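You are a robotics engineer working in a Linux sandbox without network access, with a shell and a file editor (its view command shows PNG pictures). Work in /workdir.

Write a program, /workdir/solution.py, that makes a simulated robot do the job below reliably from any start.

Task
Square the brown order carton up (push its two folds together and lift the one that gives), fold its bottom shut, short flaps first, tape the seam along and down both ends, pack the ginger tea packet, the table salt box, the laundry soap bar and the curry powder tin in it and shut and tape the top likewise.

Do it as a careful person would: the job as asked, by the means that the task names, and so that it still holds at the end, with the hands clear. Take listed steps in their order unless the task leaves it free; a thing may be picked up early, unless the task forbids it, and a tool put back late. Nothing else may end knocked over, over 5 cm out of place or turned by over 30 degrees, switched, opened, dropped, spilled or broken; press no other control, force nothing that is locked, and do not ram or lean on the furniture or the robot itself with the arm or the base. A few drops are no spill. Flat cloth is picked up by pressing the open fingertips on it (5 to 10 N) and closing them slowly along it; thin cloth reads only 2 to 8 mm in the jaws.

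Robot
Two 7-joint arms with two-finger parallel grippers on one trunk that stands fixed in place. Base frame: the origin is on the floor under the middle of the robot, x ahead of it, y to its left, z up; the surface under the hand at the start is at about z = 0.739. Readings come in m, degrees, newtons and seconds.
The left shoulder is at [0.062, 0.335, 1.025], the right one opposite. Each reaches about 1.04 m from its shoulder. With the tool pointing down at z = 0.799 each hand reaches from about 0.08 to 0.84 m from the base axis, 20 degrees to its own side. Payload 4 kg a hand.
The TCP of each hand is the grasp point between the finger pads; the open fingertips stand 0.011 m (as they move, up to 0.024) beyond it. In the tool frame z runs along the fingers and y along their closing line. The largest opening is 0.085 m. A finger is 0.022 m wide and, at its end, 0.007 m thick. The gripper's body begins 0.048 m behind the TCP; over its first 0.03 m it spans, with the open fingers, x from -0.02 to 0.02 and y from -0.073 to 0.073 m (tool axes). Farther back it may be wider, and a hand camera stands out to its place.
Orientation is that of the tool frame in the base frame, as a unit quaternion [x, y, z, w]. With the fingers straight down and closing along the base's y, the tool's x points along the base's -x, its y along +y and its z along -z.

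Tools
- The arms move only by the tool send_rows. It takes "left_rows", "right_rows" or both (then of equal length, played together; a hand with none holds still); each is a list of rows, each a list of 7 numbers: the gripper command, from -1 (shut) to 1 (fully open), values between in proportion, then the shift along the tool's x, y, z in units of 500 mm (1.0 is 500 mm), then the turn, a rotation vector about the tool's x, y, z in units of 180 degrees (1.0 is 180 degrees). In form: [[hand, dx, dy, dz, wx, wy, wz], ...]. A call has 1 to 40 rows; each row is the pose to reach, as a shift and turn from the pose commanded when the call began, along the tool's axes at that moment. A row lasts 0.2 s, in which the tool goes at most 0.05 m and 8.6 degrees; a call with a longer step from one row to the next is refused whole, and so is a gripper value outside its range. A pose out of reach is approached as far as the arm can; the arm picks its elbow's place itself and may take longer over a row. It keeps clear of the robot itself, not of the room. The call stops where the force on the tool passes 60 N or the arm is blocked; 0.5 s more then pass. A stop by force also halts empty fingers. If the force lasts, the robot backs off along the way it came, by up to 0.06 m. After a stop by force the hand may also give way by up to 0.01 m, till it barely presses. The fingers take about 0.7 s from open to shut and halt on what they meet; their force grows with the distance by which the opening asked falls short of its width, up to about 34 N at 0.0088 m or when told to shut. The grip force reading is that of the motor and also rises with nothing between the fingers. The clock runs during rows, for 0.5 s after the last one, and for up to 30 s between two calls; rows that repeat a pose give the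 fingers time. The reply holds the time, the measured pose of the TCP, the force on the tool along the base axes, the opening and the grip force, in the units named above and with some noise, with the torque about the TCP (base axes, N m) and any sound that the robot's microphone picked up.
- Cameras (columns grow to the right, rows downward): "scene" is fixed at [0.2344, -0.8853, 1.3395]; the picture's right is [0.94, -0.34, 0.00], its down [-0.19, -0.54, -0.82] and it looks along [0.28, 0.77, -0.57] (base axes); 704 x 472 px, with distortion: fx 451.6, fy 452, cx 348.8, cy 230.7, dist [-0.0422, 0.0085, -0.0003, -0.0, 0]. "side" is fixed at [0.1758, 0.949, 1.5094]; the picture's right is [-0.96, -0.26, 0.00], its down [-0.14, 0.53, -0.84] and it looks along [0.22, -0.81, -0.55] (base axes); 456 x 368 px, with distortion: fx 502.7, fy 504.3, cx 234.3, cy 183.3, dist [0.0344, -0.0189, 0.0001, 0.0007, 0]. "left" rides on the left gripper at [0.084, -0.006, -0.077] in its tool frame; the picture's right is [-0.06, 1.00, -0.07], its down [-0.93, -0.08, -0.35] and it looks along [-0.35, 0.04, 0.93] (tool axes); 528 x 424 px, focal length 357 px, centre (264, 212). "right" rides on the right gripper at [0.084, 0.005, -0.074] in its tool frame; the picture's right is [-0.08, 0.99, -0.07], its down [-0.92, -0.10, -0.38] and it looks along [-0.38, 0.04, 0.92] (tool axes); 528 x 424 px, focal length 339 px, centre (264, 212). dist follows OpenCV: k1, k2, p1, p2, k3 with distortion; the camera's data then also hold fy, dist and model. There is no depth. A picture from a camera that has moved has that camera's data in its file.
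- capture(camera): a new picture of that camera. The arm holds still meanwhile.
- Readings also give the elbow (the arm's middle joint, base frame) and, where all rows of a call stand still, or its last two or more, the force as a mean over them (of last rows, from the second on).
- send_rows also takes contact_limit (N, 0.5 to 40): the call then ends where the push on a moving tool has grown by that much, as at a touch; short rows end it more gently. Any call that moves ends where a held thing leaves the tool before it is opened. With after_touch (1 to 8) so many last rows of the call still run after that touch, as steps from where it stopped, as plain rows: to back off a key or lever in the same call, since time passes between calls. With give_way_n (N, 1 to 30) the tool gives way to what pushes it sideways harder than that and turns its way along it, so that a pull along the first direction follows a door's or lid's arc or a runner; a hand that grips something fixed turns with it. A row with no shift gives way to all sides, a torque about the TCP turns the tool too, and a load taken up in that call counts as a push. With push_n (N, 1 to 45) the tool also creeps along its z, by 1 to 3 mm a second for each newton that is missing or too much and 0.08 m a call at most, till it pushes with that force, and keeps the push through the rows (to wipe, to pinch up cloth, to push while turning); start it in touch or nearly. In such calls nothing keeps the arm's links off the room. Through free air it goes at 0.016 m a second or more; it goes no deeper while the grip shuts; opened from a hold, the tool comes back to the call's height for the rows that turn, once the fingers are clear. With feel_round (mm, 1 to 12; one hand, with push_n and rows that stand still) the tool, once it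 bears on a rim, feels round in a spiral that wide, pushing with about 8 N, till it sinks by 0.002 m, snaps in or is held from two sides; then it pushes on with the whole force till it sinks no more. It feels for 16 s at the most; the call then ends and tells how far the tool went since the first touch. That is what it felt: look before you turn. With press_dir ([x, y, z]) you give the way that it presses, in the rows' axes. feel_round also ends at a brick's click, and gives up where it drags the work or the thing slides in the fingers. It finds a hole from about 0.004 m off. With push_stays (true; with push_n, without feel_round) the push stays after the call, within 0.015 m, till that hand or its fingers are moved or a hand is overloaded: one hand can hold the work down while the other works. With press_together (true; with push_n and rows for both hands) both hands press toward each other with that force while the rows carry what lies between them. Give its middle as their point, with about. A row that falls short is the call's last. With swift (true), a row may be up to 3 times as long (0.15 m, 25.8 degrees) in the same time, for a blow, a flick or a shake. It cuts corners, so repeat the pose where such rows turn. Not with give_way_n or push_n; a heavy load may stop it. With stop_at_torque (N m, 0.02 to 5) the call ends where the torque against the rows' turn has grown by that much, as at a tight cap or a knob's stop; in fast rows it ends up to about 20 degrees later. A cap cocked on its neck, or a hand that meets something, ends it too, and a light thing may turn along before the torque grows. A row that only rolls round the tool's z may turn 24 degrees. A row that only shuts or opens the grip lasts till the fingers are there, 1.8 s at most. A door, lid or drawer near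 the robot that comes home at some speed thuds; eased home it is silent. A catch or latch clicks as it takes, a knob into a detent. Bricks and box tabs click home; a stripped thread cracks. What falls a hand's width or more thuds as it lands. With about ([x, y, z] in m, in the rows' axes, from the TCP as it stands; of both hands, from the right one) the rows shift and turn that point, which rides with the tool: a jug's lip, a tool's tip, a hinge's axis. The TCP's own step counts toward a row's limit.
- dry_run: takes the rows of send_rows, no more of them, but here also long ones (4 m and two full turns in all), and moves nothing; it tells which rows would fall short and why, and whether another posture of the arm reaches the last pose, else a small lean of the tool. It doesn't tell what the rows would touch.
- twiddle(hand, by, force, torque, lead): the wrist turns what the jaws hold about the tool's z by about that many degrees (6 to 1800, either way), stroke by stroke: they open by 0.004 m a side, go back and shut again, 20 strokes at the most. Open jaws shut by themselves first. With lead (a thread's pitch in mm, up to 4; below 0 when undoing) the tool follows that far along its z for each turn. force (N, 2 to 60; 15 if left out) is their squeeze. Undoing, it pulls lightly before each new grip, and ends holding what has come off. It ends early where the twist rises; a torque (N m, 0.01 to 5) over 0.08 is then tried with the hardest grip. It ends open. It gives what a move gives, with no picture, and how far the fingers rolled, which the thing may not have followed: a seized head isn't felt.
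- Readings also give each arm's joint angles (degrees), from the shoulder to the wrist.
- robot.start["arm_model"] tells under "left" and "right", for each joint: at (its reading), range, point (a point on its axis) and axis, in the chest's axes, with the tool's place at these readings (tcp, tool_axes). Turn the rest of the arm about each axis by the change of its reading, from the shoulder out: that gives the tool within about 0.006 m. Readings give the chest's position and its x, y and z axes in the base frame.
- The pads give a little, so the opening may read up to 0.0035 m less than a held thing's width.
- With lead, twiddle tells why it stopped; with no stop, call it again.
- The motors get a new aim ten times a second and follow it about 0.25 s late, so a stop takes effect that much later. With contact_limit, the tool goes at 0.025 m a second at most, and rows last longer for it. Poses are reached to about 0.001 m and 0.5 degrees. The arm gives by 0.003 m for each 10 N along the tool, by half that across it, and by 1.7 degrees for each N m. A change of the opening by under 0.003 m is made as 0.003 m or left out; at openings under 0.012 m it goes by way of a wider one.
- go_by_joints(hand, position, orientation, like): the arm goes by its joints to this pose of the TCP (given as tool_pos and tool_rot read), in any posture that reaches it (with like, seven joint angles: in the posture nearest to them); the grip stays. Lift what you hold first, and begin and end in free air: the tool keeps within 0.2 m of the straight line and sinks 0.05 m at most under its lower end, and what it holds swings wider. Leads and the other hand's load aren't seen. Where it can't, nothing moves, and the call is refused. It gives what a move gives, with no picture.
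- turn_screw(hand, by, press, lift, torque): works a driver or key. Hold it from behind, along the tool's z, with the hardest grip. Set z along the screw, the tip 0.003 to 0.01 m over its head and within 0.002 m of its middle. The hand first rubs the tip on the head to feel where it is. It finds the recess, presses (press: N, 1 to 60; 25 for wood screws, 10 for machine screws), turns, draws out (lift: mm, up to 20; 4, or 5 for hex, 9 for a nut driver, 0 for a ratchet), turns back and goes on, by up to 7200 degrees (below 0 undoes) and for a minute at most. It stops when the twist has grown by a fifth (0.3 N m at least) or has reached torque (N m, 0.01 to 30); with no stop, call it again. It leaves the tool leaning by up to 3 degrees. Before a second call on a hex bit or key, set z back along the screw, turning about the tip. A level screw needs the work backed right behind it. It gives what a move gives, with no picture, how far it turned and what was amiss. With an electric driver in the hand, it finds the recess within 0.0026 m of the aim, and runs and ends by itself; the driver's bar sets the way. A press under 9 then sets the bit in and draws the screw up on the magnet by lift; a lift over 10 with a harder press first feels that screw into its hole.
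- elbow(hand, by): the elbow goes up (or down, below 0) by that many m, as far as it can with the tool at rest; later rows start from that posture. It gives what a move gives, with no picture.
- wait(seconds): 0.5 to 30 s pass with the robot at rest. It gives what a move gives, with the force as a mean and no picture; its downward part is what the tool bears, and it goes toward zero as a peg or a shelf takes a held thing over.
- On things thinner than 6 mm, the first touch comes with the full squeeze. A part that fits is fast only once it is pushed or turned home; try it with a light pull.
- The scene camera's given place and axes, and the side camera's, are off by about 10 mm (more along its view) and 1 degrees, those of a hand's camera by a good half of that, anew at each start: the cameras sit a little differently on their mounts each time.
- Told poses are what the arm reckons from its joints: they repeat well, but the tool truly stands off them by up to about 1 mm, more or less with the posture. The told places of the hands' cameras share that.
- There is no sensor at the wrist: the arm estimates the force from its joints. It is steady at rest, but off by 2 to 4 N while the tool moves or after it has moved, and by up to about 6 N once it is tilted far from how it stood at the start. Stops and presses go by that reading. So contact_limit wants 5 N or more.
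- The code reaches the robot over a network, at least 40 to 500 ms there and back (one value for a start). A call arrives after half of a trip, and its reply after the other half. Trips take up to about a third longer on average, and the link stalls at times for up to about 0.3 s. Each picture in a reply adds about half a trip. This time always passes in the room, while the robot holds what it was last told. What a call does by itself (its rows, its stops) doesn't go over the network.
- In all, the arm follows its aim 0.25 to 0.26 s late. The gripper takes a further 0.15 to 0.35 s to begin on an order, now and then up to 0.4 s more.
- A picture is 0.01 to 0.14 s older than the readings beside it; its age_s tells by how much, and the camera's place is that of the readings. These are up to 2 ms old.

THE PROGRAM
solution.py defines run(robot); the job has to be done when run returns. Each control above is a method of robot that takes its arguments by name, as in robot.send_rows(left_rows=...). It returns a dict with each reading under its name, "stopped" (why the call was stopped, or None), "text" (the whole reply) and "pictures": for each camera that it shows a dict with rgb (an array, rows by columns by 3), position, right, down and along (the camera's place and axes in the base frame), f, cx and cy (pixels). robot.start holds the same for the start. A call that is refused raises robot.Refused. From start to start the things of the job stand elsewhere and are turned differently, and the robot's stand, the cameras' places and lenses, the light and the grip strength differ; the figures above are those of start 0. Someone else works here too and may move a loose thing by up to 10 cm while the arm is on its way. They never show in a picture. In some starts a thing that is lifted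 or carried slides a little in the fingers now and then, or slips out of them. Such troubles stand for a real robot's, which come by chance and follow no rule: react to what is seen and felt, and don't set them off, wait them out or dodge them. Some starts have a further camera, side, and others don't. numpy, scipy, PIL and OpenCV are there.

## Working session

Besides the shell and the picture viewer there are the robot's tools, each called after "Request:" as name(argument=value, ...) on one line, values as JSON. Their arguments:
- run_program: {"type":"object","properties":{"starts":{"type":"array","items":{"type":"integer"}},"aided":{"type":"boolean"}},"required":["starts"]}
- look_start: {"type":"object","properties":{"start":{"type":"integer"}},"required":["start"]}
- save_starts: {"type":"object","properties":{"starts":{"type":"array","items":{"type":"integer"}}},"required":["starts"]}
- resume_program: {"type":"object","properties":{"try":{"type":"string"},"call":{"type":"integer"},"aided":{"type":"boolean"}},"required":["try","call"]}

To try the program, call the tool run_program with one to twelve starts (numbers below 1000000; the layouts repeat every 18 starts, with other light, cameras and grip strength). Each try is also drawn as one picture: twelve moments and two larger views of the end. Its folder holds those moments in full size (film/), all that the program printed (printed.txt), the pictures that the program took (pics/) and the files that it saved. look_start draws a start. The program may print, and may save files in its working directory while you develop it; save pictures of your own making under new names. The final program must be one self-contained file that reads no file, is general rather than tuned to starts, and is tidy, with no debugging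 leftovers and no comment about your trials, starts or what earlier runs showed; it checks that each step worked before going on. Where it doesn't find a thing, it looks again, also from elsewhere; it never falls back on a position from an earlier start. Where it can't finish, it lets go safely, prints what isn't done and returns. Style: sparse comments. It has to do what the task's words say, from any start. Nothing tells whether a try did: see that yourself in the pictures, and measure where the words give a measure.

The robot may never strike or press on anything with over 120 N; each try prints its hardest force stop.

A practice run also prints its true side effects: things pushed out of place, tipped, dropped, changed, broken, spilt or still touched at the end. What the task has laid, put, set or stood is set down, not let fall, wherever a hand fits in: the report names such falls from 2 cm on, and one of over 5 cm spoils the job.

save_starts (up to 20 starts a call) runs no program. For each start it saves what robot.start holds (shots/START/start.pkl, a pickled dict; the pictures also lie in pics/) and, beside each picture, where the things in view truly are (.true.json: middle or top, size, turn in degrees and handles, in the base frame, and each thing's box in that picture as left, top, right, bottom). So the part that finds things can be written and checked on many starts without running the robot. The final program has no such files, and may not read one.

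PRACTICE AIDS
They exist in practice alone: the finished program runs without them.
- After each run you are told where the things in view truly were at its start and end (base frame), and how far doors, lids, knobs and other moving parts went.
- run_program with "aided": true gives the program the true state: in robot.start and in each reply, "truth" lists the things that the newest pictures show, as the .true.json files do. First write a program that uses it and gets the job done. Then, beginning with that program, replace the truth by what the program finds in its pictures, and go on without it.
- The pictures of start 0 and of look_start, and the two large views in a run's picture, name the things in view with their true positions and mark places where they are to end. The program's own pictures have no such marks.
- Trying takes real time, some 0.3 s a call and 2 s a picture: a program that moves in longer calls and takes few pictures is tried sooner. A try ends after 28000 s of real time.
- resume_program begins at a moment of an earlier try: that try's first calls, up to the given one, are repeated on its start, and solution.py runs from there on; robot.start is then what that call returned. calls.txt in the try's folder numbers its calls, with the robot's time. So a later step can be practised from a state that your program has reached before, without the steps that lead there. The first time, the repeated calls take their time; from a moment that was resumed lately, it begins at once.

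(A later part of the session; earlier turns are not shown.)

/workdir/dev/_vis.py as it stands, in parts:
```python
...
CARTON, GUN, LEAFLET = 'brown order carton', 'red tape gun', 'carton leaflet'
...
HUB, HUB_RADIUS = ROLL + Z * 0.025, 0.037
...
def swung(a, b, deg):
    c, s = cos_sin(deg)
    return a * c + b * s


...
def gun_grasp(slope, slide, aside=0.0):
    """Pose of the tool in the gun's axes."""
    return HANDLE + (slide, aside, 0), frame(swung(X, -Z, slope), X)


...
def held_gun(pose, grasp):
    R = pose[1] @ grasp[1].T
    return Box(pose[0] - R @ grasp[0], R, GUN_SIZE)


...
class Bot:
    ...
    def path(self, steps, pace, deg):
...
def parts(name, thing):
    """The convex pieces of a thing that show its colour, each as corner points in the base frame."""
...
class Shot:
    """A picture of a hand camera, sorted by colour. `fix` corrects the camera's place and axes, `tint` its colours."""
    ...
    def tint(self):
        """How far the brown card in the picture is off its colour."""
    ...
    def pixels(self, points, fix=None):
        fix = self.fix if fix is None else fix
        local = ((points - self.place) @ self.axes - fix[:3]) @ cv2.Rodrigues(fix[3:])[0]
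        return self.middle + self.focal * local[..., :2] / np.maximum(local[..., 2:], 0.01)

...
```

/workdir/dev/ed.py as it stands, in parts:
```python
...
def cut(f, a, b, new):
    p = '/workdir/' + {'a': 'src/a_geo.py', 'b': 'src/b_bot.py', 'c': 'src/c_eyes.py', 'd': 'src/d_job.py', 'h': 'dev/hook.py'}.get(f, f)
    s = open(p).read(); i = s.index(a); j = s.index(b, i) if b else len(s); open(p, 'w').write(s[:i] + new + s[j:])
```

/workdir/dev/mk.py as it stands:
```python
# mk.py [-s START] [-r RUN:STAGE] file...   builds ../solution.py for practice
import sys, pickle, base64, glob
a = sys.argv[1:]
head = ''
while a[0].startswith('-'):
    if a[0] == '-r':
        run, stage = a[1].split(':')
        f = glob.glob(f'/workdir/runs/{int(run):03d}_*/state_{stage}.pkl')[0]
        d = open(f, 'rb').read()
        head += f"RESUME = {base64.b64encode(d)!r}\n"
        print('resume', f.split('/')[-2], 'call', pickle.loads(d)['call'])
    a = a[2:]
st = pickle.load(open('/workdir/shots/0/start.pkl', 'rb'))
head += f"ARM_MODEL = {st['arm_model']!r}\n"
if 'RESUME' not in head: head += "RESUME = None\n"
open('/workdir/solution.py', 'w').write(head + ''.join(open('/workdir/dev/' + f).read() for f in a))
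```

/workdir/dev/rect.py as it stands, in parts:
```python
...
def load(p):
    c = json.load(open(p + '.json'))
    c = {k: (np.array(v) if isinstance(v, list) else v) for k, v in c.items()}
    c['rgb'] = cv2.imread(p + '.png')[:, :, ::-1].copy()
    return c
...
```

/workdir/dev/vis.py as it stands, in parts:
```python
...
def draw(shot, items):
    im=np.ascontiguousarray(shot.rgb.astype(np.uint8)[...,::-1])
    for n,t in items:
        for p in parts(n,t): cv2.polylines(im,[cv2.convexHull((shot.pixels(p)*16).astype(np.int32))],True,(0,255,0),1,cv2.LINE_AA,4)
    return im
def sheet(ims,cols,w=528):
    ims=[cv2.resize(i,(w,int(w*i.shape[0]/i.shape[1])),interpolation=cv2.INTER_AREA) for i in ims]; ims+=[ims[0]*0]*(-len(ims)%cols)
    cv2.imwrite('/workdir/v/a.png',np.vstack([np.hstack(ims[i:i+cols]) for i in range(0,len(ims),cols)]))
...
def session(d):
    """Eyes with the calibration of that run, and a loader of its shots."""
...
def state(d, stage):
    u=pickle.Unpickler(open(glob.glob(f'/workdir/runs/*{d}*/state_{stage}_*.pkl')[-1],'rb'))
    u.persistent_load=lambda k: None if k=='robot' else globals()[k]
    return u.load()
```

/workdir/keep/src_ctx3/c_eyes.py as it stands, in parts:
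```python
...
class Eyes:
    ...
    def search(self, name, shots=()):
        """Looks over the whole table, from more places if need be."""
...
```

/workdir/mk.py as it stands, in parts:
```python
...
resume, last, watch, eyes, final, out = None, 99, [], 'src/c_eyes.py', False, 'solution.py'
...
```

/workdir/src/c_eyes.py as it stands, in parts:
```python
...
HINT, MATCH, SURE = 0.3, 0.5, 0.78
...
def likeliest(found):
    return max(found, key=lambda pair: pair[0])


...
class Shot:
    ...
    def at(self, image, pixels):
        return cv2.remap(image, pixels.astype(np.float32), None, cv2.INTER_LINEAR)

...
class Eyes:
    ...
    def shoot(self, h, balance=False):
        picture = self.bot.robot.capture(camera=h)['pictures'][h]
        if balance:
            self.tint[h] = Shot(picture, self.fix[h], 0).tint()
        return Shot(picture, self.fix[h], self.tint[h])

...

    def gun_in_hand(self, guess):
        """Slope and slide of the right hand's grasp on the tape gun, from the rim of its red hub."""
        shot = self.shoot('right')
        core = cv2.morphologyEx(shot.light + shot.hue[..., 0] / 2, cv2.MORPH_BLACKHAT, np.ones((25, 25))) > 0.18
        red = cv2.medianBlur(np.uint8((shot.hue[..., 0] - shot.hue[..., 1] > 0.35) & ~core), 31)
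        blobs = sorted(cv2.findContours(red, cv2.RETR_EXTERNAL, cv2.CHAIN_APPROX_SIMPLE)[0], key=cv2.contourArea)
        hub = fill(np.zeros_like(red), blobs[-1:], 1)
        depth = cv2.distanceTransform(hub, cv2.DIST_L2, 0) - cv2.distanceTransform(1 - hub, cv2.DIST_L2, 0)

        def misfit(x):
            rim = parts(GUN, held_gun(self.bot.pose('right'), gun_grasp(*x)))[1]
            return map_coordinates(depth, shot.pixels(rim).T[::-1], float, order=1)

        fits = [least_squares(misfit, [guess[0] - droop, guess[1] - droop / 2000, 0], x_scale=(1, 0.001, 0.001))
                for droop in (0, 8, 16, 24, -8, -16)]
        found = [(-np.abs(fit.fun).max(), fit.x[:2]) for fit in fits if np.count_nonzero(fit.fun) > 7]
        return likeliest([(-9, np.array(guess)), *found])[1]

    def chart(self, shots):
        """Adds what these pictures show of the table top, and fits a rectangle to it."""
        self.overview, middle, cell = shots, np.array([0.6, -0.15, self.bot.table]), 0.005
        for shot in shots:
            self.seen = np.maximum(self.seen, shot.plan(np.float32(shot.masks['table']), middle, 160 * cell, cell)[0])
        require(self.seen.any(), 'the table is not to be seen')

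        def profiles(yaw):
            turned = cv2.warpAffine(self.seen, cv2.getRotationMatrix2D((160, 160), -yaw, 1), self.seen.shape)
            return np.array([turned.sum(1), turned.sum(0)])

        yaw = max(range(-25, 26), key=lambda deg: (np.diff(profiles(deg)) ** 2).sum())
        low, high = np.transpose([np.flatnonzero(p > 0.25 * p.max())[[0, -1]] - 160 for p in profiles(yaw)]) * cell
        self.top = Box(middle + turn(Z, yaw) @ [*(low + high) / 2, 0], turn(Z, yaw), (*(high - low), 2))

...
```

```bash
cd /workdir && sed -n 351,700p src/d_job.py; cat dev/hook.py
```

```text
            gone = {**closing[-1], 'left': shifted(closing[-1]['left'], leaning[:, 2] * -0.12)}
            return [raised(at(-25, -25), 0.07), at(-25, -25)], folding, closing, [gone]

        jaw = {'left': 0, 'right': OPEN}
        phases = near, folding, closing, gone = bot.best(motion, (1, -1), (0, 8), (25, 35), (20, 35, 55), jaw=jaw)
        bot.travel(sum(phases, []), jaw)
        bot.move(near)
        self.eyes.otherwise = [carton.folded(60, 0)]
        bot.move(folding, pace=0.012, hold=2)
        bot.insist('left', folding[-1])
        bot.move(only('right', closing), pace=0.012, hold=2)
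        bot.insist('right', closing[-1])
        bot.move(only('left', gone))
        bot.insist('right', closing[-1])
        require(within(bot.pose('right'), closing[-1]['right'], 0.007), 'the short flaps do not go down')

    def fold_long_flaps(self):
        """Ends with the left hand on the seam, holding both of them down."""
        bot, carton = self.bot, self.carton
        seam, left = self.stance()

        def motion(h, lean, cant, camera):
            out = left * bot.arm[h].side
            hinge = carton.centre + out * HALF_WIDTH + Z * LONG_HINGE
            R = frame(-swung(swung(Z, out, lean), -seam, cant), swung(out, -Z, lean) * camera)
            folding = [on_flap(R, hinge, out, -8, 0.055)]
            start = shifted(folding[0], out * 0.077 - Z * 0.011)
            for fold in range(0, 91, 10):
                # Bearing down on the flap's edge, rather than pushing its face, keeps the carton from tipping.
                on_edge = fold < 90 - lean
                reach = np.interp(fold, [0, 10, 60, 90], [FLAP, 0.072, 0.072, 0.065]) - (0 if on_edge else 0.015)
                point = hinge + swung(Z, -out, fold) * reach + swung(out, Z, fold) * SKIN
                folding.append((point - R @ [camera * (-0.004 if on_edge else 0.011), 0, tip_length(0)], R))
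            phases = [shifted(start, Z * 0.06), start], folding + [shifted(folding[-1], -Z * HOLD_DOWN)]
            return [[{**bot.aim, h: pose} for pose in phase] for phase in phases]

        self.eyes.otherwise = [carton.folded(70, 5), carton.folded(90, 50)]
        for h in HANDS:
            phases = bot.best(motion, [h], (25, 35, 45), (0, 8, 16), (1, -1), jaw={h: 0})
            near, folding = (only(h, phase) for phase in phases)
            bot.travel(near + folding, SHUT)
            bot.move(near)
            bot.move(folding, pace=0.012, hold=8)
            if h == 'left':
                bot.move({'right': shifted(bot.aim['right'], Z * 0.11)}, pace=0.015)
            require(abs(bot.pose(h)[0][2] - folding[-2][h][0][2]) < 0.007, f'the {h} flap does not lie down')

        hold = self.taping(carton.top(), seam)[0][0]['left']
        bot.move([{'left': shifted(bot.aim['left'], Z * 0.005)}, {'left': shifted(hold, Z * (HOLD_DOWN + 0.001))},
                  {'left': hold}], pace=0.006, deg=4, hold=2)
        bot.move({'right': shifted(bot.aim['right'], Z * 0.08 - left * 0.05)}, pace=0.015)
        self.things[CARTON] = carton.folded(90, 90)

    def taping(self, top, seam):
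        """The left hand holds the flaps down; the gun's roller goes up one end, along, and down the other."""
        left = np.cross(seam, Z)
        R = frame(-swung(Z, left, 25), left)
        edge = left * -0.011 * cos_sin(25)[0] - Z * HOLD_DOWN
        on_seam = touching(R, top + seam * 0.05 + left * 0.004 + edge, Z)
        beside = touching(R, top + seam * 0.02 + left * 0.064 + edge, Z)
        end = HALF_LENGTH + SKIN
        wall, lid = ROLLER_RADIUS - WALL_PRESS, ROLLER_RADIUS - TOP_PRESS

        def at(hold, s, z, tilt):
            return {'left': hold, 'right': (top + seam * s + Z * z, frame(-left, -swung(Z, seam, tilt)))}

        depths, sag = (-0.01, -0.027, -TAB), 0.005
        marks = [(s, lid, np.interp(s, [-0.085, 0.104], [5, 55])) for s in np.linspace(-0.098, 0.104, 10)]
        return ([at(on_seam, -end - 0.035, 0.04, 5), at(on_seam, -end - 0.024, -TAB, 5)],
                [at(on_seam, -end - wall, z, 5) for z in depths[::-1]],
                [at(on_seam, s, 0.022, 5) for s in (-end - ROLLER_RADIUS, marks[0][0])],
                [at(on_seam, *mark) for mark in marks[:2]],
                [at(pose, *marks[1]) for pose in (shifted(on_seam, Z * 0.025), shifted(beside, Z * 0.025), beside)],
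                [at(beside, *mark) for mark in marks[2:]],
                [at(beside, end + s, z, 55) for s, z in ((-0.004, 0.02), (0.02, 0.02), (0.02, depths[0] + sag))],
                [at(beside, end + wall, z + sag, 55) for z in depths],
                [at(beside, end + wall, sag - TAB, tilt) for tilt in range(47, 26, -5)])

    def tape(self):
        bot, eyes = self.bot, self.eyes
        eyes.otherwise = []
        carton = eyes.find(CARTON, ['right'])
        eyes.otherwise = [carton.folded(90, 50)]
        seam, left = self.stance()
        phases = self.taping(carton.top(), seam)
        gun = eyes.find(GUN, ['right'])
        require(within(bot.pose('left'), phases[0][0]['left'], 0.04), 'the flaps are no longer held')
        self.take_gun(gun)
        for _ in range(2):
            bot.travel(only('right', wielded(sum(phases, []), self.gun_hold)), skip=(GUN,))
            self.check_gun()
        try:
            self.roll_tape(*phases)
        finally:
            reached = self.roller() - carton.top()
            away = seam * np.sign(reached @ seam) * 0.035
            bot.attempt([{'right': shifted(bot.aim['right'], away + Z * z)} for z in (0.005, 0.11 - reached[2])], pace=0.015)
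            bot.attempt({'left': shifted(bot.aim['left'], Z * 0.08 + left * 0.05)}, pace=0.015)

    def return_gun(self):
        gun, place = self.eyes.find(GUN, ['right']), self.gun_place
        handle = gun.centre + [BUTT, HANDLE] @ gun.R.T
        if within((gun.centre, gun.R), (place.centre, place.R), 0.02):
            self.gun_place = None
        elif min(self.things[name].distance(handle).min() for name in (CARTON, LEAFLET)) < 0.075:
            self.drag_gun(gun)
        elif gun.R[2, 2] < 0:
            self.flip_gun(gun)
        else:
            self.take_gun(gun)
            self.put(*self.taken['right'])

    def on_butt(self, gun, camera, lean, cant=0, shift=0):
        nose = unit(gun.R[:, 0] * [1, 1, 0])
        R = turn(nose, cant) @ frame(swung(-Z, nose, lean), nose * camera)
        return {'right': touching(R, np.r_[(gun.centre + gun.R @ BUTT)[:2], self.bot.table + 0.005] + shift, Z, gap=0.045)}

    def drag_gun(self, gun):
        """Slides a fallen gun out to where a hand fits over it."""
        home = (self.gun_place.centre - gun.centre) * [1, 1, 0]
        home *= min(1, 0.15 / np.linalg.norm(home))
        (take, leave), = self.bot.best(lambda *style: [[self.on_butt(gun, *style, shift) for shift in (0, home)]],
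                                       (1, -1), (0, 20, 40, -20), (0, 18, -18, 35, -35), jaw={'right': 0.045}, skip=(GUN,))
        self.seize(GUN, take, 0.045, 0, [])
        self.bot.move(leave, pace=0.01)
        self.let_go(leave, 0.07, 0.045)
        self.things[GUN] = gun.but(centre=gun.centre + home)

    def flip_gun(self, gun):
        """Lifted by its butt, a gun that fell on its roll swings down in the fingers and is trailed onto its plate."""
        bot = self.bot

        def arc(lying, sweep, camera, lean):
            ahead = lying.R[:, 0] * [sweep, sweep, 0]
            return [self.on_butt(lying, camera, lean * s, 0, ahead + swung(-ahead, Z * 0.25, 75 * s))
                    for s in np.linspace(0, 1, 9)]

        def motion(camera, lean):
            up, down = arc(gun, 0.25, camera, lean), arc(self.gun_place, 0.335, -camera, 45)[::-1]
            return up + [raised(up[-1], 0.06)], [raised(down[0], 0.06)] + down

        up, down = bot.best(motion, (1, -1), (45, 30), jaw={'right': 0.045}, skip=(GUN,))
        self.seize(GUN, up[0], 0.045, 0, [(0, 0, 0.17, 0.085), (0, 0, 0.25, 0.05)])
        bot.move(up, pace=0.015)
        bot.travel(down, skip=(GUN,))
        bot.move(down[:-1], pace=0.015)
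        bot.attempt(down[-1], pace=0.005, contact_limit=BUMP)
        self.let_go(down[-1], 0.09, 0.045)
        self.things[GUN] = self.gun_place

    def take_gun(self, gun):
        self.gun_place = self.gun_place or gun
        grasp = gun_grasp(*self.gun_style)
        take = {'right': carried(grasp, 0, gun.centre, gun.R)}
        self.seize(GUN, take, 0.05, 0, gun_spheres(grasp))
        self.gun_seen = self.eyes.gun_in_hand(self.gun_style)
        self.gun_bias = self.gun_seen - self.gun_style
        self.lift(take)
        self.check_gun()

    def check_gun(self):
        """Follows the gun where it has slid or turned in the fingers."""
        self.gun_seen = self.eyes.gun_in_hand(self.gun_seen)
        self.gun_hold = gun_grasp(*self.gun_seen - self.gun_bias)
        self.bot.load['right'] = gun_spheres(self.gun_hold)
        self.taken['right'] = GUN, {'right': carried(self.gun_hold, 0, self.gun_place.centre, self.gun_place.R)}, 0.07, 0.05

    def roller(self):
        gun = held_gun(self.bot.pose('right'), self.gun_hold)
        return gun.centre + gun.R @ ROLLER

    def roll_tape(self, near, up, over, start, swap, along, corner, down, cut):
        """The tape is heard to rip off the roll for each stretch that sticks, and to snap when it is cut."""
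        bot, offset = self.bot, np.zeros(3)
        seam, left = self.stance()

        def go(steps, shift=offset, pace=0.005):
            bot.move(only('right', wielded(steps, self.gun_hold, shift)), pace=pace, deg=3, hold=2)

        def lay(marks, way):
            for before, mark in zip(marks[1:2] + marks, marks):
                bot.heard = ''
                for _ in range(8):
                    go([mark])
                    stuck, off = 'rip' in bot.heard, self.roller() - mark['right'][0]
                    lack = ROLLER_GIVE - (offset - off) @ way
                    offset[:] += way * np.clip(lack, -0.002 if stuck else 0.001, 0.003) - left * (off @ left) / 2
                    if stuck:
                        break
                    if lack < 0:
                        self.check_gun()
                        go([mark, before], way * -0.014)
                        go([before])
                require(stuck and ('snap' not in bot.heard or mark is down[-1]), 'the tape does not stick')

        def begin(lead, marks, way, doubt):
            go(lead, 0, 0.012)
            offset[:] = -way * doubt
            lay(marks, way)

        require(abs(bot.gap('right') - 0.022) < 0.005, f'the {GUN} sits askew in the fingers')
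        begin(near, up, seam, 0.007)
        begin(over, start, -Z, 0.001)
        bot.move(only('left', swap), pace=0.015, hold=2)
        lay(along, -Z)
        begin(corner, down, -seam, 0.003)
        for step in cut:
            if not bot.heard.endswith('snap'):
                go([step])
        require('snap' in bot.heard, 'the tape was not cut')

    def spread(self):
        """Bends the long top flaps outward, so that a hand with its camera fits in."""
        bot, carton = self.bot, self.carton
        seam, left = self.stance()

        def motion(lean):
            def at(fold):
                return {h: on_flap(frame(-swung(Z, out, lean), out), carton.centre + out * HALF_WIDTH + Z * LONG_HINGE,
                                   -out, fold, 0.06) for h, out in zip(HANDS, (left, -left))}

            return ([raised(at(-12), 0.06), at(-12)], [at(fold) for fold in range(0, 81, 10)],
                    [at(fold) for fold in range(70, 19, -10)] + [raised(at(20), 0.06)])

        phases = near, bend, leave = bot.best(motion, (20, 30), jaw=SHUT)
        bot.travel(sum(phases, []), SHUT)
        bot.move(near)
        self.expect(carton.folded(0, -45))
        bot.move(bend, pace=0.012, hold=12)
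        bot.move(leave)

    def seize(self, name, take, opening, squeeze, spheres):
        bot, (h,) = self.bot, take
        bot.travel([raised(take, 0.09), take], {h: opening})
        self.eyes.confirm(name, [h])
        bot.move(take, pace=0.015, contact_limit=BUMP)
        bot.grip(**{h: squeeze})
        if not bot.holds(h):
            bot.grip(**{h: opening})
            raise Trouble(f'the fingers missed the {name}')
        bot.load[h], self.taken[h] = spheres, (name, take, 0.07, opening)

    def lift(self, take):
        self.bot.move([raised(take, z) for z in (0.002, 0.006, 0.012, 0.02, 0.07)], pace=0.012, hold=2)

    def put(self, name, place, height, opening, leeway=0.04):
        bot, (h,) = self.bot, place
        bot.travel([raised(place, height), place], skip=(name,))
        bot.attempt(raised(place, -0.001), pace=0.01, contact_limit=BUMP)
        if bot.pose(h)[0][2] > place[h][0][2] + leeway:
            bot.move(raised(place, height), pace=0.015)
            raise Trouble(f'something is in the way of the {name}')
        self.let_go(place, height, opening)

    def let_go(self, place, height, opening):
        bot, (h,) = self.bot, place
        bot.load[h] = []
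        bot.grip(**{h: opening})
        bot.move(raised(place, height), pace=0.015)

    def grasp(self, name, h, twist, lean):
        good = self.things[name]
        camera = turn(Z, twist) @ good.R[:, 0]
        R = frame(-swung(Z, -camera, lean), camera)
        return {h: (good.centre + Z * (good.half[2] - 0.021) - R[:, 2] * tip_length(2 * good.half[1]), R)}

    def easiest(self, names):
        def effort(name):
            jaw = dict.fromkeys(HANDS, 2 * self.things[name].half[1] + 0.014)
            return min(self.bot.rate(self.grasp(name, h, twist, 0), jaw, (name,)) for h in HANDS for twist in twists(name))

        return min(names, key=effort)

    def transfer(self, name, foot, headings, lift, skip=()):
        bot, good = self.bot, self.things[name]
        width, goal = 2 * good.half[1], foot + Z * good.half[2]
        opening = width + 0.014

        def motion(h, twist, lean, facing):
            take = self.grasp(name, h, twist, lean)
            place = {h: carried(take[h], good.centre, goal, turn(Z, facing - heading(take[h][1][:, 0])))}
            return [raised(take, 0.07), take], [raised(place, lift), place]

        (_, take), (_, place) = bot.best(motion, HANDS, twists(name), (0, 5, 10), headings,
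                                         jaw=dict.fromkeys(HANDS, opening), skip=(name, *skip))
        h, = take
        self.eyes.park(other(h))
        self.seize(name, take, opening, width - 0.003, [(x, 0, 0.02, 0.032) for x in (-0.03, 0, 0.03)])
        try:
            self.lift(take)
            self.put(name, place, lift, width + 0.007, 0.012)
        finally:
            if not bot.load[h]:     # set down or slipped, it lies under the hand
                p, R = carried((good.centre, good.R), take[h][0], bot.aim[h][0], bot.aim[h][1] @ take[h][1].T)
                self.things[name] = good.but(centre=np.r_[p[:2], goal[2]], R=turn(Z, heading(R[:, 0])))

    def in_carton(self, name):
        return self.carton.folded(0, 0).distance(self.things[name].centre) < 0

    def take_stock(self):
        """Returns the goods that are still to be packed."""
        for name in filter(self.in_carton, list(self.loose)):
            if not self.eyes.shows(name):
                with contextlib.suppress(Trouble):      # if it is not on the table either, the walls hide it
                    self.eyes.find(name, ['left'])
            if self.in_carton(name):
                self.loose.remove(name)
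                self.stacks[np.sign((self.things[name].centre - self.carton.centre) @ self.seam)].append(name)
        return self.loose

    def pack(self):
        """Two stacks, layer by layer: the tallest thing shares one with the lowest, and the tin bears nothing."""
        while self.take_stock():
            order = sorted(GOODS, key=lambda good: self.things[good].half[2])
            mate = dict(zip(order, order[::-1]))
            name = self.easiest([good for good in self.loose if good != TIN and mate[good] in self.loose] or self.loose)
            end = min(self.stacks, key=lambda e: (self.stacks[e] != [mate[name]], len(self.stacks[e])))
            self.eyes.find(name, ['left'])
            seam, left = self.stance()
            height = 4 * SKIN + sum(2 * self.things[good].half[2] for good in self.stacks[end])
            foot = np.r_[(self.carton.centre + seam * end * 0.039)[:2], self.bot.table + height]
            self.transfer(name, foot, (heading(left), heading(-left)), 0.21 - height, (CARTON, *GOODS.keys() - self.loose))
            self.eyes.find(CARTON)


def run(robot):
    job = Job(robot)
    steps = job.steps()
    for k, (task, action, done) in enumerate(steps):
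        try:
            job.achieve(action, done)
        except (Trouble, robot.Refused) as trouble:
            print(f'Could not {task} ({trouble}). Not done: ' + ', '.join(step[0] for step in steps[k:]) + '.')
            with contextlib.suppress(Trouble, robot.Refused):
                job.withdraw()
            return
    print('The carton is packed and sealed.')


import pickle, base64, sys, traceback, time
np.set_printoptions(precision=3, suppress=True, linewidth=200)


def truth(rep):
    t = rep.get('truth')
    if t is None:
        return {}
    if isinstance(t, dict):
        t = t.get('things', t)
    if isinstance(t, dict):
        out = {}
        for v in t.values():
            for a in (v['things'] if isinstance(v, dict) else v):
                out[a['name']] = a
        return out
    return {a['name']: a for a in t}


def carton_truth(T):
    k = 'brown order carton '
    if any(k + n + ' wall' not in T for n in ('right', 'back', 'left')):
        print('   no carton truth', [n[len(k):] for n in T if n.startswith(k)])
        return None
    FR, BR, BL = (np.array(T[k + n + ' wall']['pivot']) for n in ('right', 'back', 'left'))
    R = frame(-unit(T[k + 'back wall']['axis']), BL - BR)
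    c = (np.array(T[k + 'right wall']['centre']) + T[k + 'left wall']['centre']) / 2
    return Carton(c, R, T[k + 'right wall']['now'])


def brief(T):
    s = ''
    for n, t in T.items():
        if n.startswith('brown') and 'now' in t:
            short = ''.join(w[0] for w in n.split()[3:])
            s += f"{short}:{t['now']:.0f} " * (abs(t['now']) > 2.5 and short not in ('bw', 'lw'))
    if CARTON in T: s += f"{T[CARTON]['centre']} y{T[CARTON]['yaw']} t{T[CARTON]['tilt']}"
    return s


BOT = []


class Spy:
    def __init__(self, robot, calls=0):
        self.robot, self.calls, self.start, self.Refused = robot, calls, robot.start, robot.Refused
        self.first, self.T = truth(robot.start), {}

    def __getattr__(self, name):
        def call(**k):
            r = getattr(self.robot, name)(**k)
            self.calls += 1
            self.first = {**truth(r), **self.first}
            st = traceback.extract_stack()[:-1]
            f = [f for f in st if f.name in Job.__dict__][-1:] or st[-1:]
            where = f"{f[0].name}:{SOURCE[f[0].lineno - 1].strip()[:34]}"
            if any(f.name == 'travel' for f in st): where = f[0].name + ':travel'
            if name == 'capture':
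                T = self.T = truth(r)
                pickle.dump((k['camera'], T, r.get('pictures', {}).get(k['camera'])), open(f'shot_{self.calls:03d}.pkl', 'wb')) if k['camera'] in HANDS else 0
                if k['camera'] not in HANDS: print(self.calls, 'shot', brief(T) if 'flip_gun' not in WATCH else [T.get(GUN, {}).get(k) for k in ('centre', 'yaw', 'tilt')])
            else:
                s = ''
                for h in HANDS:
                    if h + '_rows' in k or k.get('hand') == h:
                        F = r.get(h + '_mean force') or r[h + '_wrist_force']
                        s += f" |{h[0]} F{np.round(F).astype(int)} gap{r[h + '_finger_gap'] * 1000:.0f} g{r[h + '_grip_force']:.0f}"
                        if BOT and h + '_rows' in k and 'travel' not in where:
                            p0, R0 = BOT[0].aim[h]
                            d = (np.array(r[h + '_tool_pos']) - p0 - R0 @ np.array(k[h + '_rows'][-1][1:4]) * 0.5) * 1000
                            if np.abs(d).max() > 1.4: s += f' d{np.round(d).astype(int)}'
                        if 'travel' in where or r['stopped']: s += f" q{np.round(r[h + '_joint angles']).astype(int)}"
                print(self.calls, f"{r['t']:.0f}s", where, name * (name != 'send_rows'), s, r['stopped'] or '', r.get('heard') or '')
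                if WATCH and f[0].name in WATCH and name == 'send_rows' and 'travel' not in where and 'find' not in where:
                    self.capture(camera=WATCH[0])
            return r
        return call


class Keep(pickle.Pickler):
    def persistent_id(self, o):
        if isinstance(o, Spy): return 'robot'
        if isinstance(o, type) and globals().get(o.__name__) is o: return o.__name__


def run(robot):
    import io
    spy = Spy(robot)
    sys.__stdout__ = sys.stdout
    OUT = sys.stdout = io.StringIO()
    first = 0
    if RESUME:
        import zlib
        u = pickle.Unpickler(io.BytesIO(zlib.decompress(base64.b64decode(RESUME))))
        u.persistent_load = lambda k: spy if k == 'robot' else globals()[k]
        spy.calls, first, job = u.load()
    else:
        job = Job(spy)
    if hasattr(job, 'slope'): job.gun_style = job.slope, dict(GRASPS)[job.slope]
    BOT.append(job.bot)
    for i, (name, action, done) in list(enumerate(job.steps()))[first:LAST + 1] + [(min(LAST + 1, 14), ('end', 0, lambda: 1))]:
        job.eyes.overview = job.eyes.latest = []
        if i: job.eyes.seen = np.float32(job.eyes.seen > 0.5)
        with open(f'state_{i}_{spy.calls}.pkl', 'wb') as f:
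            Keep(f).dump((spy.calls, i, job))
        print('=====', i, name, 'call', spy.calls, 'cpu', round(time.process_time()))
        try:
            job.achieve(action, done)
        except Exception:
            print('FAILED', traceback.format_exc()[-700:])
            break
    spy.capture(camera='scene')
    sys.stdout = sys.__stdout__
    print('reached', i, name, 'setbacks', OUT.getvalue().count('Setback'))
    open('log.txt', 'w').write(OUT.getvalue())
    pickle.dump((spy.first, vars(job.eyes.top)), open('first.pkl', 'wb'))


def why(self, steps, jaw, skip, margin=0.02, onward=False):
    out, bodies = [], []
    for h, poses in by_hand(steps).items():
        resting = all(pose is self.aim[h] for pose in poses)
        poses = poses[:1] if resting else poses
        strain, q, elbows = self.arm[h].plan(poses, self.joints(h) if onward else None)
        points, radii = self.spheres(h, poses, elbows, (jaw or {}).get(h, self.jaw[h]))
        bodies.append((points, radii))
        if resting: continue
        room = Arm.LIMITS - np.abs(q); k, j = np.unravel_index(room.argmin(), room.shape)
        if strain > 150: out.append(f'{h[0]}S{strain:.0f}q{j + 1}={q[k, j]:.0f}@{k}/{len(q)}')
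        for n, box in self.things.items():
            g = box.distance(points) - radii; k, j = np.unravel_index(g.argmin(), g.shape)
            if n not in skip and g.min() < 0.008: out.append(f'{h[0]}{j}-{n.split()[1]}{g.min() * 1000:.0f}@{k}/{len(g)}')
    if len(bodies) == 2:
        (a, ra), (b, rb) = bodies
        g = np.linalg.norm(a[:, :, None] - b[:, None], axis=3) - ra[:, None] - rb; k, i, j = np.unravel_index(g.argmin(), g.shape)
        if g.min() < 0.008: out.append(f'l{i}-r{j}:{g.min() * 1000:.0f}@{k}/{len(g)}')
    return ','.join(out)


_best = Bot.best
def best(self, motion, *options, jaw=None, skip=(CARTON,)):
    r = sorted((round(self.rate(sum(motion(*c), []), jaw, skip)), i, c) for i, c in enumerate(itertools.product(*options)))
    print('   best', sys._getframe(1 + (motion.__name__ == 'together')).f_code.co_name, 'motion', [(a, tuple(0 if isinstance(x, (list, tuple)) else round(float(x)) if not isinstance(x, str) else x for x in c)) for a, _, c in r[:1]], why(self, sum(motion(*r[0][2]), []), jaw, skip))
    return motion(*r[0][2])
Bot.best = best

_follow = Bot.follow
def follow(self, h, steps, jaw):
    fr = sys._getframe(1).f_locals
    c = min(w[0] for w in fr['ways'])
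    w = why(self, [{**self.aim, **s} for s in self.path(steps, 0.03, 15)], fr['jaw'], fr['skip'], onward=True)
    if w: print('   !! way', sys._getframe(2).f_code.co_name, round(c), w)
    return _follow(self, h, steps, jaw)
Bot.follow = follow

_room = Job.choose_station
def choose_station(self):
    _room(self)
    print('   station', self.station, round(heading(self.seam)) % 360, self.gun_style[0], 'flat', self.things[CARTON].centre, 'in the way', len(self.in_the_way()))
Job.choose_station = choose_station
_feel = Job.feel
def feel(self, *a):
    r = _feel(self, *a)
    print('   felt', round(r * 1000, 1), 'table', round(self.bot.table + r, 4), 'true', self.bot.robot.first.get(TIN, {}).get('foot_top_z'))
    return r
Job.feel = feel


def versus(name, thing, T):
    if name not in T: return f'{name[:10]} at {thing.centre} y{heading(thing.R[:, 0]):.0f}'
    t = T[name]
    c = thing.centre
    if name == CARTON: c = c - thing.R @ swung(-X, Y, thing.corner) * HALF_WIDTH
    s = f"{name[:10]} err {((c - t['centre']) * 1000).round(1)} dy{wrap(heading(thing.R[:, 0]) - t['yaw'], 90):.1f}"
    if name == CARTON: s += f' corner {thing.corner:.1f} folds {np.round(thing.folds).ravel()} | {brief(T)}'
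    return s


_find, _fit, _seek, _confirm = Eyes.find, Eyes.fit, Eyes.seek, Eyes.confirm
LOG = []
def find(self, name, *a, **k):
    LOG.clear()
    old = self.things.get(name)
    try:
        return _find(self, name, *a, **k)
    finally:
        t = self.things.get(name)
        print('   find', self.bot.robot.calls, ' '.join(LOG), t and versus(name, t, self.bot.robot.T), old and f'moved {((t.centre - old.centre) * 1000).round()[:2]} {angle(t.R, old.R):.0f}')
def confirm(self, name, *a):
    LOG.clear()
    try:
        return _confirm(self, name, *a)
    finally:
        print('   confirm', self.bot.robot.calls, name[:10], ' '.join(LOG))
def fit(self, name, thing, shots, **k):
    r = _fit(self, name, thing, shots, **k)
    LOG.append(f'f{r[0] * 100:.0f}' + f'/{np.linalg.norm(r[1].centre - thing.centre) * 1000:.0f}' * (sys._getframe(1).f_code.co_name == 'confirm'))
    if k: print('   calibrated', round(r[0], 2), *[(f[:3] * 1000).round(1).tolist() + np.degrees(f[3:]).round(2).tolist() for f in self.fix.values()], versus(name, r[1], self.bot.robot.T)[10:45], 'tint', np.round([*self.tint.values()], 2).ravel())
    return r
def seek(self, *a, **k):
    r = _seek(self, *a, **k)
    LOG.append(f's{r[0] * 100:.0f}')
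    return r
Eyes.find, Eyes.fit, Eyes.seek, Eyes.confirm = find, fit, seek, confirm

_gog = Job.check_gun
def check_gun(self):
    _gog(self); grasp = self.gun_hold
    g, t = held_gun(self.bot.pose('right'), grasp), self.bot.robot.T.get(GUN)
    s = ''
    if t:
        c, h = (g.R.T @ (np.array(v) - g.centre) for v in (t['centre'], t['handles'][0]))
        s = f'true: nose {math.degrees(math.atan2(c[2] - h[2], c[0] - h[0])):+.1f} centre {(c * 1000).round()}'
    print('   GUN droop', round(self.gun_style[0] + heading(grasp[1][[0, 2], 2]), 1), 'slide', round((grasp[0] - HANDLE)[0] * 1000), 'bias', (self.gun_bias * [1, 1000]).round(1), s)
Job.check_gun = check_gun
```

```bash
cd /workdir && cat > /tmp/g6.py <<'EOF'
exec(open('/workdir/dev/vis.py').read())
os.makedirs('/tmp/gs',exist_ok=True); cnt=0
for d in sorted(glob.glob('/workdir/runs/06[1-7]_*')+glob.glob('/workdir/runs/07[0-9]_*')+glob.glob('/workdir/runs/08[0-9]_*')):
    d=os.path.basename(d)
    try:
        e,shot,ns=session(d); job=state(d,6)[2]
    except Exception as x: continue
    mount=job.eyes.mount['right']; L=open(f'/workdir/runs/{d}/log.txt').read().split('\n')
    style=(job.slope,0) if hasattr(job,'slope') else job.gun_style
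    for k,l in enumerate(L):
        if 'GUN droop' not in l: continue
        pl=[x for x in L[:k] if x[:1].isdigit()][-1]; n0=int(pl.split()[0])+1
        for n,kind in [(n0-2,'table')]*('lift' in pl)+[(n0,'held')]:
            if n not in ns: continue
            h,T,pic=pickle.load(open(f'/workdir/runs/{d}/shot_{n:03d}.pkl','rb'))
            if h!='right': continue
            s=shot(n); R=s.axes@mount[1].T; p=s.place-R@mount[0]
            pickle.dump((pic,e.fix[h],e.tint[h],p,R,style,T.get(GUN),kind),open(f'/tmp/gs/{d}_{n}.pkl','wb')); cnt+=1
print(cnt)
EOF
python3 /tmp/g6.py; ls /tmp/gs | cut -d_ -f1,2 | uniq -c | wc -l; ls runs | tail -22 | tr '\n' ' '; ls runs/068_start3006 runs/068_start3006/pics | head -30; df -h /tmp /workdir | tail -2
```

```text
192
24
067_start248 068_start3006 068_start3007 068_start3008 068_start3009 068_start3010 068_start3011 068_start3012 068_start3013 068_start3014 068_start3015 069_start3013 070_start3013 071_start3013 072_start3013 073_start3013 074_start3013 075_start3006 075_start3007 075_start3010 075_start3011 075_start3012 runs/068_start3006:
calls.txt
film
film.png
pics
printed.txt
solution.py

runs/068_start3006/pics:
000_left.json
000_left.png
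000_right.json
000_right.png
000_scene.json
000_scene.png
000_side.json
000_side.png
005_left.json
005_left.png
006_right.json
006_right.png
016_left.json
016_left.png
018_left.json
018_left.png
021_left.json
021_left.png
023_left.json
023_left.png
027_right.json
/dev/vda        252G  8.6G   73G  11% /
/dev/vda        252G  8.6G   73G  11% /
```

```bash
cd /workdir && cat > /tmp/g7.py <<'EOF'
exec(open('/workdir/dev/vis.py').read())
ims=[]
for f in ['075_start3007_207','075_start3007_211','075_start3010_515']:
    pic,fix,tint,p,R,style,t,kind=pickle.load(open(f'/tmp/gs/{f}.pkl','rb')); s=Shot(pic,fix,tint)
    im=draw(s,[]); ims.append(im)
for f in ['075_start3007_207','075_start3007_211','075_start3010_515']:
    pic,fix,tint,p,R,style,t,kind=pickle.load(open(f'/tmp/gs/{f}.pkl','rb')); s=Shot(pic,fix,tint)
    core = cv2.morphologyEx(s.light + s.hue[..., 0] / 2, cv2.MORPH_BLACKHAT, np.ones((25, 25)))
    im=cv2.cvtColor(np.uint8(np.clip(core*255,0,255)),cv2.COLOR_GRAY2BGR)
    for q in s.pixels(parts(GUN, held_gun((p,R), gun_grasp(*style)))[1]): cv2.circle(im,tuple(int(v) for v in q),2,(0,255,0),-1)
    ims.append(im)
sheet(ims,3,420)
EOF
python3 /tmp/g7.py
```

```text
(no output)
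```

View /workdir/v/a.png

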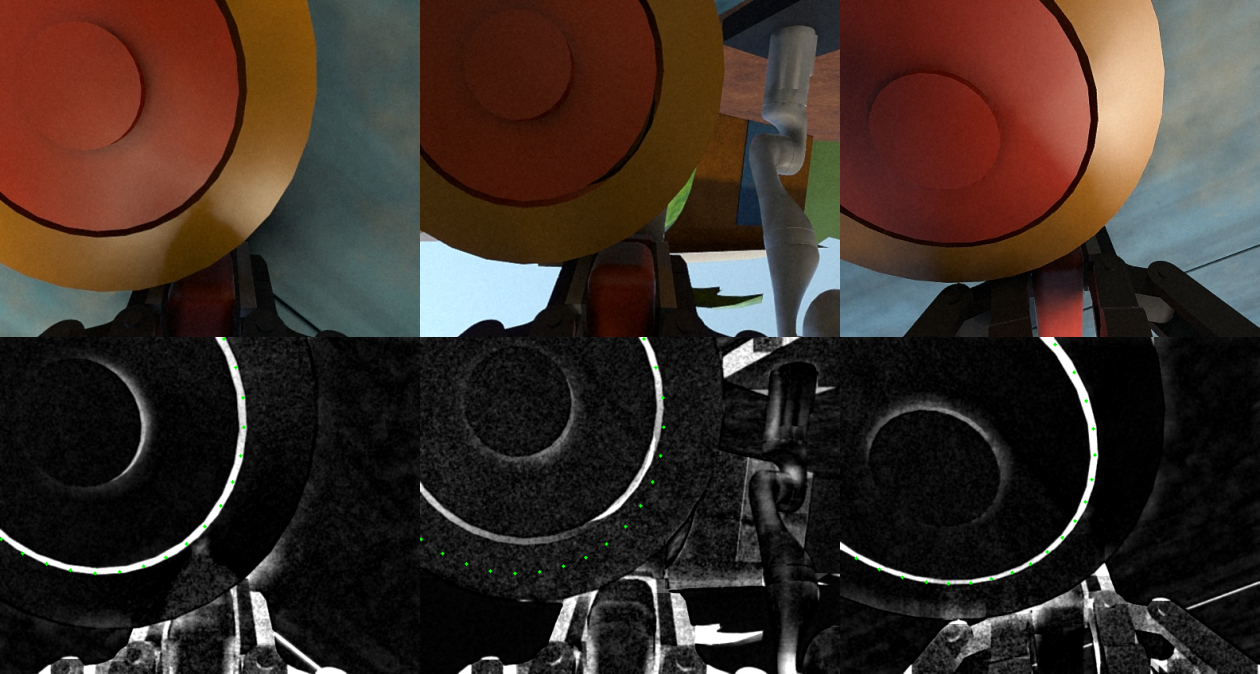

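```bash
cd /workdir && cat > /tmp/e1.py <<'EOF'
exec(open('/workdir/dev/ed.py').read())
cut('c', '''    def gun_in_hand(self, guess):''', '''    def chart(self, shots):''', '''    def gun_in_hand(self, guess):
        """Slope and slide of the right hand's grasp on the tape gun, from the dark ring round its hub."""
        shot, pose = self.shoot('right'), self.bot.pose('right')
        dark = np.minimum(cv2.morphologyEx(shot.light + shot.hue[..., 0] / 2, cv2.MORPH_BLACKHAT, np.ones((25, 25))), 0.5)
        ring = 4 * (cv2.GaussianBlur(dark, (0, 0), 2.5) - cv2.GaussianBlur(dark, (0, 0), 10))
        best = np.r_[guess, 0]
        for steps, counts in (((1, 0.001, 0.001), (30, 25, 3)), ((0.2, 0.0002, 0.0002), (12, 12, 6))):
            slopes, slides, asides = (b + np.arange(-n, n + 1) * step for b, step, n in zip(best, steps, counts))
            shifts, found = np.array(list(itertools.product(slides, asides, [0]))), []
            for slope in slopes:
                gun = held_gun(pose, gun_grasp(slope, 0))
                rim = shot.pixels(parts(GUN, gun)[1] - (shifts @ gun.R.T)[:, None])
                scores = shot.at(ring, rim).sum(1) / np.maximum(10, shot.at(np.ones_like(ring), rim).sum(1))
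                found.append((scores.max(), np.r_[slope, shifts[scores.argmax(), :2]]))
            score, best = likeliest(found)
        self.dbg = score, best
        return best[:2] if score > HINT else np.array(guess)

''')
EOF
cat dev/ed.py; python3 /tmp/e1.py; grep -n "def chart" -B3 -A2 src/c_eyes.py
cat > /tmp/g8.py <<'EOF'
exec(open('/workdir/dev/vis.py').read())
rows=[]
for f in sorted(glob.glob('/tmp/gs/*.pkl')):
    pic,fix,tint,p,R,style,t,kind=pickle.load(open(f,'rb')); s=Shot(pic,fix,tint)
    e=Eyes.__new__(Eyes); e.shoot=lambda h:s; e.bot=type('B',(),{'pose':lambda self,h:(p,R)})()
    t0=time.time(); x=e.gun_in_hand(style); dt=time.time()-t0
    err=[np.nan]*2
    if t:
        g=held_gun((p,R),gun_grasp(*x)); c,h=(g.R.T@(np.array(v)-g.centre) for v in (t['centre'],t['handles'][0]))
        err=[math.degrees(math.atan2(c[2]-h[2],c[0]-h[0])),c[0]*1000]
    rows.append((os.path.basename(f)[:-4],kind,e.dbg[0],style[0]-x[0],(x[1]-style[1])*1000,e.dbg[1][2]*1000,*err))
pickle.dump(rows,open('/tmp/g8.pkl','wb'))
A=np.array([r[2:] for r in rows]); K=np.array([r[1] for r in rows])
print('time',round(dt,2),'n',len(A),'truth',np.isfinite(A[:,4]).sum())
for k in ('table','held'):
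    print(k); 
    for j,nm in enumerate(('score','droop','slide','aside','noseerr','xerr')): print('  ',nm,np.nanpercentile(A[K==k,j],[0,3,25,50,75,97,100]).round(2))
for r in sorted(rows,key=lambda r:r[2])[:5]+sorted(rows,key=lambda r:-abs(np.nan_to_num(r[6])))[:5]: print(r[0],r[1],np.round(r[2:],1))
EOF
python3 /tmp/g8.py
```

```text
def sub(f, a, b, n=1):
    f = {'a': 'src/a_geo.py', 'b': 'src/b_bot.py', 'c': 'src/c_eyes.py', 'd': 'src/d_job.py', 'h': 'dev/hook.py'}.get(f, f)
    s = open('/workdir/' + f).read()
    assert s.count(a) == 1 or (n == 0 and s.count(a)), (f, s.count(a), a)
    open('/workdir/' + f, 'w').write(s.replace(a, b))

def cut(f, a, b, new):
    p = '/workdir/' + {'a': 'src/a_geo.py', 'b': 'src/b_bot.py', 'c': 'src/c_eyes.py', 'd': 'src/d_job.py', 'h': 'dev/hook.py'}.get(f, f)
    s = open(p).read(); i = s.index(a); j = s.index(b, i) if b else len(s); open(p, 'w').write(s[:i] + new + s[j:])
376-        self.dbg = score, best
377-        return best[:2] if score > HINT else np.array(guess)
378-
379:    def chart(self, shots):
380-        """Adds what these pictures show of the table top, and fits a rectangle to it."""
381-        self.overview, middle, cell = shots, np.array([0.6, -0.15, self.bot.table]), 0.005
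time 0.09 n 192 truth 192
table
   score [0.86 0.9  0.99 1.03 1.05 1.09 1.09]
   droop [-1.4  -0.52  1.    2.    2.6   4.02  4.4 ]
   slide [-2.6 -1.8 -0.2  0.8  1.8  2.4  2.8]
   aside [-0.4  -0.2   0.    0.4   0.4   0.92  1.  ]
   noseerr [-1.45 -0.54  1.05  1.91  2.49  3.84  4.2 ]
   xerr [-2.9  -1.52 -0.02  0.52  1.11  1.88  1.98]
held
   score [0.55 0.62 0.87 0.96 1.01 1.08 1.09]
   droop [-1.8  -0.94  1.2   2.4   3.4  24.4  25.2 ]
   slide [-11.6  -10.61  -1.4    0.4    1.6    2.94   5.2 ]
   aside [-1.4  -0.74 -0.2   0.    0.4   0.8   1.  ]
   noseerr [-1.61 -0.91  0.87  1.81  2.52  4.21  5.99]
   xerr [-2.9  -1.79 -0.28  0.39  1.1   2.13  4.46]
063_start213_384 held [0.5 3.4 2.8 0.8 2.7 0.3]
063_start210_189 held [ 0.6  1.2 -1.4 -0.4  1.3  1.5]
075_start3011_317 held [ 0.6  0.2 -1.   0.2  0.5  0.4]
075_start3011_319 held [ 0.6  1.  -0.4  0.   1.3  0.1]
075_start3011_584 held [ 0.6  0.6 -0.4  0.4  0.6 -0.3]
063_start214_210 held [ 0.9  5.6  5.2 -0.6  6.   4.5]
064_start223_401 held [1.  4.4 2.4 0.  4.9 1.4]
064_start223_399 held [1.  4.4 2.4 0.  4.6 1.1]
064_start223_199 held [1.  4.2 2.2 0.  4.3 1.2]
064_start223_197 held [1.  4.2 2.2 0.  4.2 1.5]
```

```bash
cd /workdir && cat > /tmp/g9.py <<'EOF'
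exec(open('/workdir/dev/vis.py').read())
rows=pickle.load(open('/tmp/g8.pkl','rb')); rows.sort(key=lambda r:(r[0].rsplit('_',1)[0],int(r[0].rsplit('_',1)[1])))
res=[]
for r in rows:
    if r[1]=='table': b=r
    else: res.append((r[6]-b[3],r[7]-b[4],r[0]))
print('resid',np.percentile([r[:2] for r in res],[0,3,50,97,100],axis=0).round(1).T); print(sorted(res,key=lambda r:-abs(r[0]))[:2])
# spurious scores: shots with no gun in the hand
e0,shot,ns=session('075_start3007'); job=state('075_start3007',6)[2]; mount=job.eyes.mount['right']; sc=[]
for n in ns:
    h,T,pic=pickle.load(open(f'/workdir/runs/075_start3007/shot_{n:03d}.pkl','rb'))
    if h!='right' or os.path.exists(f'/tmp/gs/075_start3007_{n}.pkl'): continue
    s=shot(n); R=s.axes@mount[1].T; p=s.place-R@mount[0]
    e=Eyes.__new__(Eyes); e.shoot=lambda h:s; e.bot=type('B',(),{'pose':lambda self,h:(p,R)})(); e.gun_in_hand((90,0)); sc.append(e.dbg[0])
    if len(sc)>80: break
print(len(sc),np.percentile(sc,[50,90,97,100]).round(2))
EOF
python3 /tmp/g9.py
```

```text
resid [[-3.6 -2.9 -0.   2.   4. ]
 [-3.9 -3.1 -0.4  2.5  3.3]]
[(np.float64(3.991659499114615), np.float64(2.2591209185060372), '063_start214_210'), (np.float64(-3.6110088445926447), np.float64(-3.900778348804196), '063_start215_153')]
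81 [0.32 0.35 0.39 0.4 ]
```

```bash
cd /workdir && cat runs/06[3-7]_*/log.txt runs/075_*/log.txt | grep "GUN droop" | python3 -c "
import sys,re,numpy as np
v=[float(m[1]) for l in sys.stdin if (m:=re.search(r'nose (\S+)',l))]
print(len(v),np.percentile(v,[0,3,10,50,90,97,100]))"
cat > /tmp/g10.py <<'EOF'
exec(open('/workdir/dev/vis.py').read())
fs=sorted(glob.glob('/tmp/gs/*.pkl'),key=lambda f:(f.rsplit('_',1)[0],int(f[:-4].rsplit('_',1)[1])))
D=[]
for f in fs:
    pic,fix,tint,p,R,style,t,kind=pickle.load(open(f,'rb')); s=Shot(pic,fix,tint)
    bh=cv2.morphologyEx(s.light + s.hue[..., 0] / 2, cv2.MORPH_BLACKHAT, np.ones((25, 25)))
    s.masks=s.rgb=s.hue=s.over_table=None
    D.append((s,bh,p,R,style,t,kind))
def fitit(s,ring,pose,guess,pen,rad):
    best=np.array(guess,float); g0=best.copy()
    circ=HUB+[swung(X,Y,d)*rad for d in range(0,360,4)]
    for steps, counts in (((1, 0.001, 0.001), (30, 20, 2)), ((0.2, 0.0002, 0.0002), (12, 12, 5))):
        slopes, slides, asides = (b + np.arange(-n, n + 1) * step for b, step, n in zip(best, steps, counts))
        shifts, found = np.array(list(itertools.product(slides, asides, [0]))), []
        for slope in slopes:
            gun = held_gun(pose, gun_grasp(slope, 0))
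            rim = s.pixels(gun.centre+(circ - shifts[:, None])@gun.R.T)
            scores = s.at(ring, rim).sum(1) / np.maximum(25, s.at(np.ones_like(ring), rim).sum(1)) - pen*((shifts[:,1]-g0[2])*1000)**2
            found.append((scores.max(), np.r_[slope, shifts[scores.argmax(), :2]]))
        score, best = likeliest(found)
    return score,best
for clip,pen,rad in eval(sys.argv[1]):
    res=[];sc=[];raw=[]
    for s,bh,p,R,style,t,kind in D:
        dark=np.minimum(bh,clip)/clip; ring=2*(cv2.GaussianBlur(dark,(0,0),2.5)-cv2.GaussianBlur(dark,(0,0),10))
        if kind=='table':
            score,x=fitit(s,ring,(p,R),(*style,0),pen,rad); x0=x; bias=x[:2]-style
        else: score,x=fitit(s,ring,(p,R),(*style,x0[2]*(pen<0.99)),pen,rad)
        sc.append(score)
        for out,xx in ((raw,x[:2]),(res,x[:2]-bias))[:1+(kind=='held')]:
            g=held_gun((p,R),gun_grasp(*xx)); c,h=(g.R.T@(np.array(v)-g.centre) for v in (t['centre'],t['handles'][0]))
            out.append([math.degrees(math.atan2(c[2]-h[2],c[0]-h[0])),c[0]*1000])
    print(clip,pen,rad,'minscore',np.round(min(sc),2),'nose',np.percentile(res,[0,3,10,50,90,97,100],axis=0).round(1).T[0],'sd',np.std(res,0).round(2),'raw',np.mean(raw,0).round(2),np.std(raw,0).round(2))
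EOF
python3 /tmp/g10.py "[(.5,0,.037),(.35,0,.037),(.5,.1,.037),(.35,.1,.037),(.35,.4,.037),(.35,1,.037),(.35,.1,.0375),(.35,.1,.038)]"
```

```text
120 [-20.7    -2.472  -1.71    0.2     3.1     5.816  67.5  ]
0.5 0 0.037 minscore 0.54 nose [-2.6 -1.8 -1.4 -0.   0.7  1.   1.6] sd [0.79 1.28] raw [1.79 0.43] [1.17 1.09]
0.35 0 0.037 minscore 0.54 nose [-2.8 -1.8 -1.2  0.1  0.8  1.8  2.2] sd [0.84 1.31] raw [1.85 0.49] [1.19 1.12]
0.5 0.1 0.037 minscore 0.53 nose [-5.  -2.6 -1.4 -0.1  0.7  1.   1.5] sd [1.02 1.4 ] raw [1.66 0.32] [1.21 1.09]
0.35 0.1 0.037 minscore 0.54 nose [-4.8 -2.7 -1.4 -0.2  0.7  1.2  2.1] sd [0.98 1.38] raw [1.66 0.33] [1.24 1.15]
0.35 0.4 0.037 minscore 0.54 nose [-9.8 -4.1 -1.3 -0.1  0.6  0.9  1.5] sd [1.46 1.71] raw [1.48 0.15] [1.63 1.51]
0.35 1 0.037 minscore 0.54 nose [-9.8 -4.4 -1.2 -0.   0.6  1.   1.5] sd [1.47 1.71] raw [1.46 0.13] [1.63 1.52]
0.35 0.1 0.0375 minscore 0.54 nose [-4.4 -2.  -1.2  0.1  0.7  1.2  3.4] sd [0.93 1.42] raw [2.56 0.56] [1.29 1.13]
0.35 0.1 0.038 minscore 0.54 nose [-8.1 -2.7 -1.1  0.1  0.8  1.1  3.7] sd [1.25 1.67] raw [3.48 0.8 ] [1.39 1.22]
```

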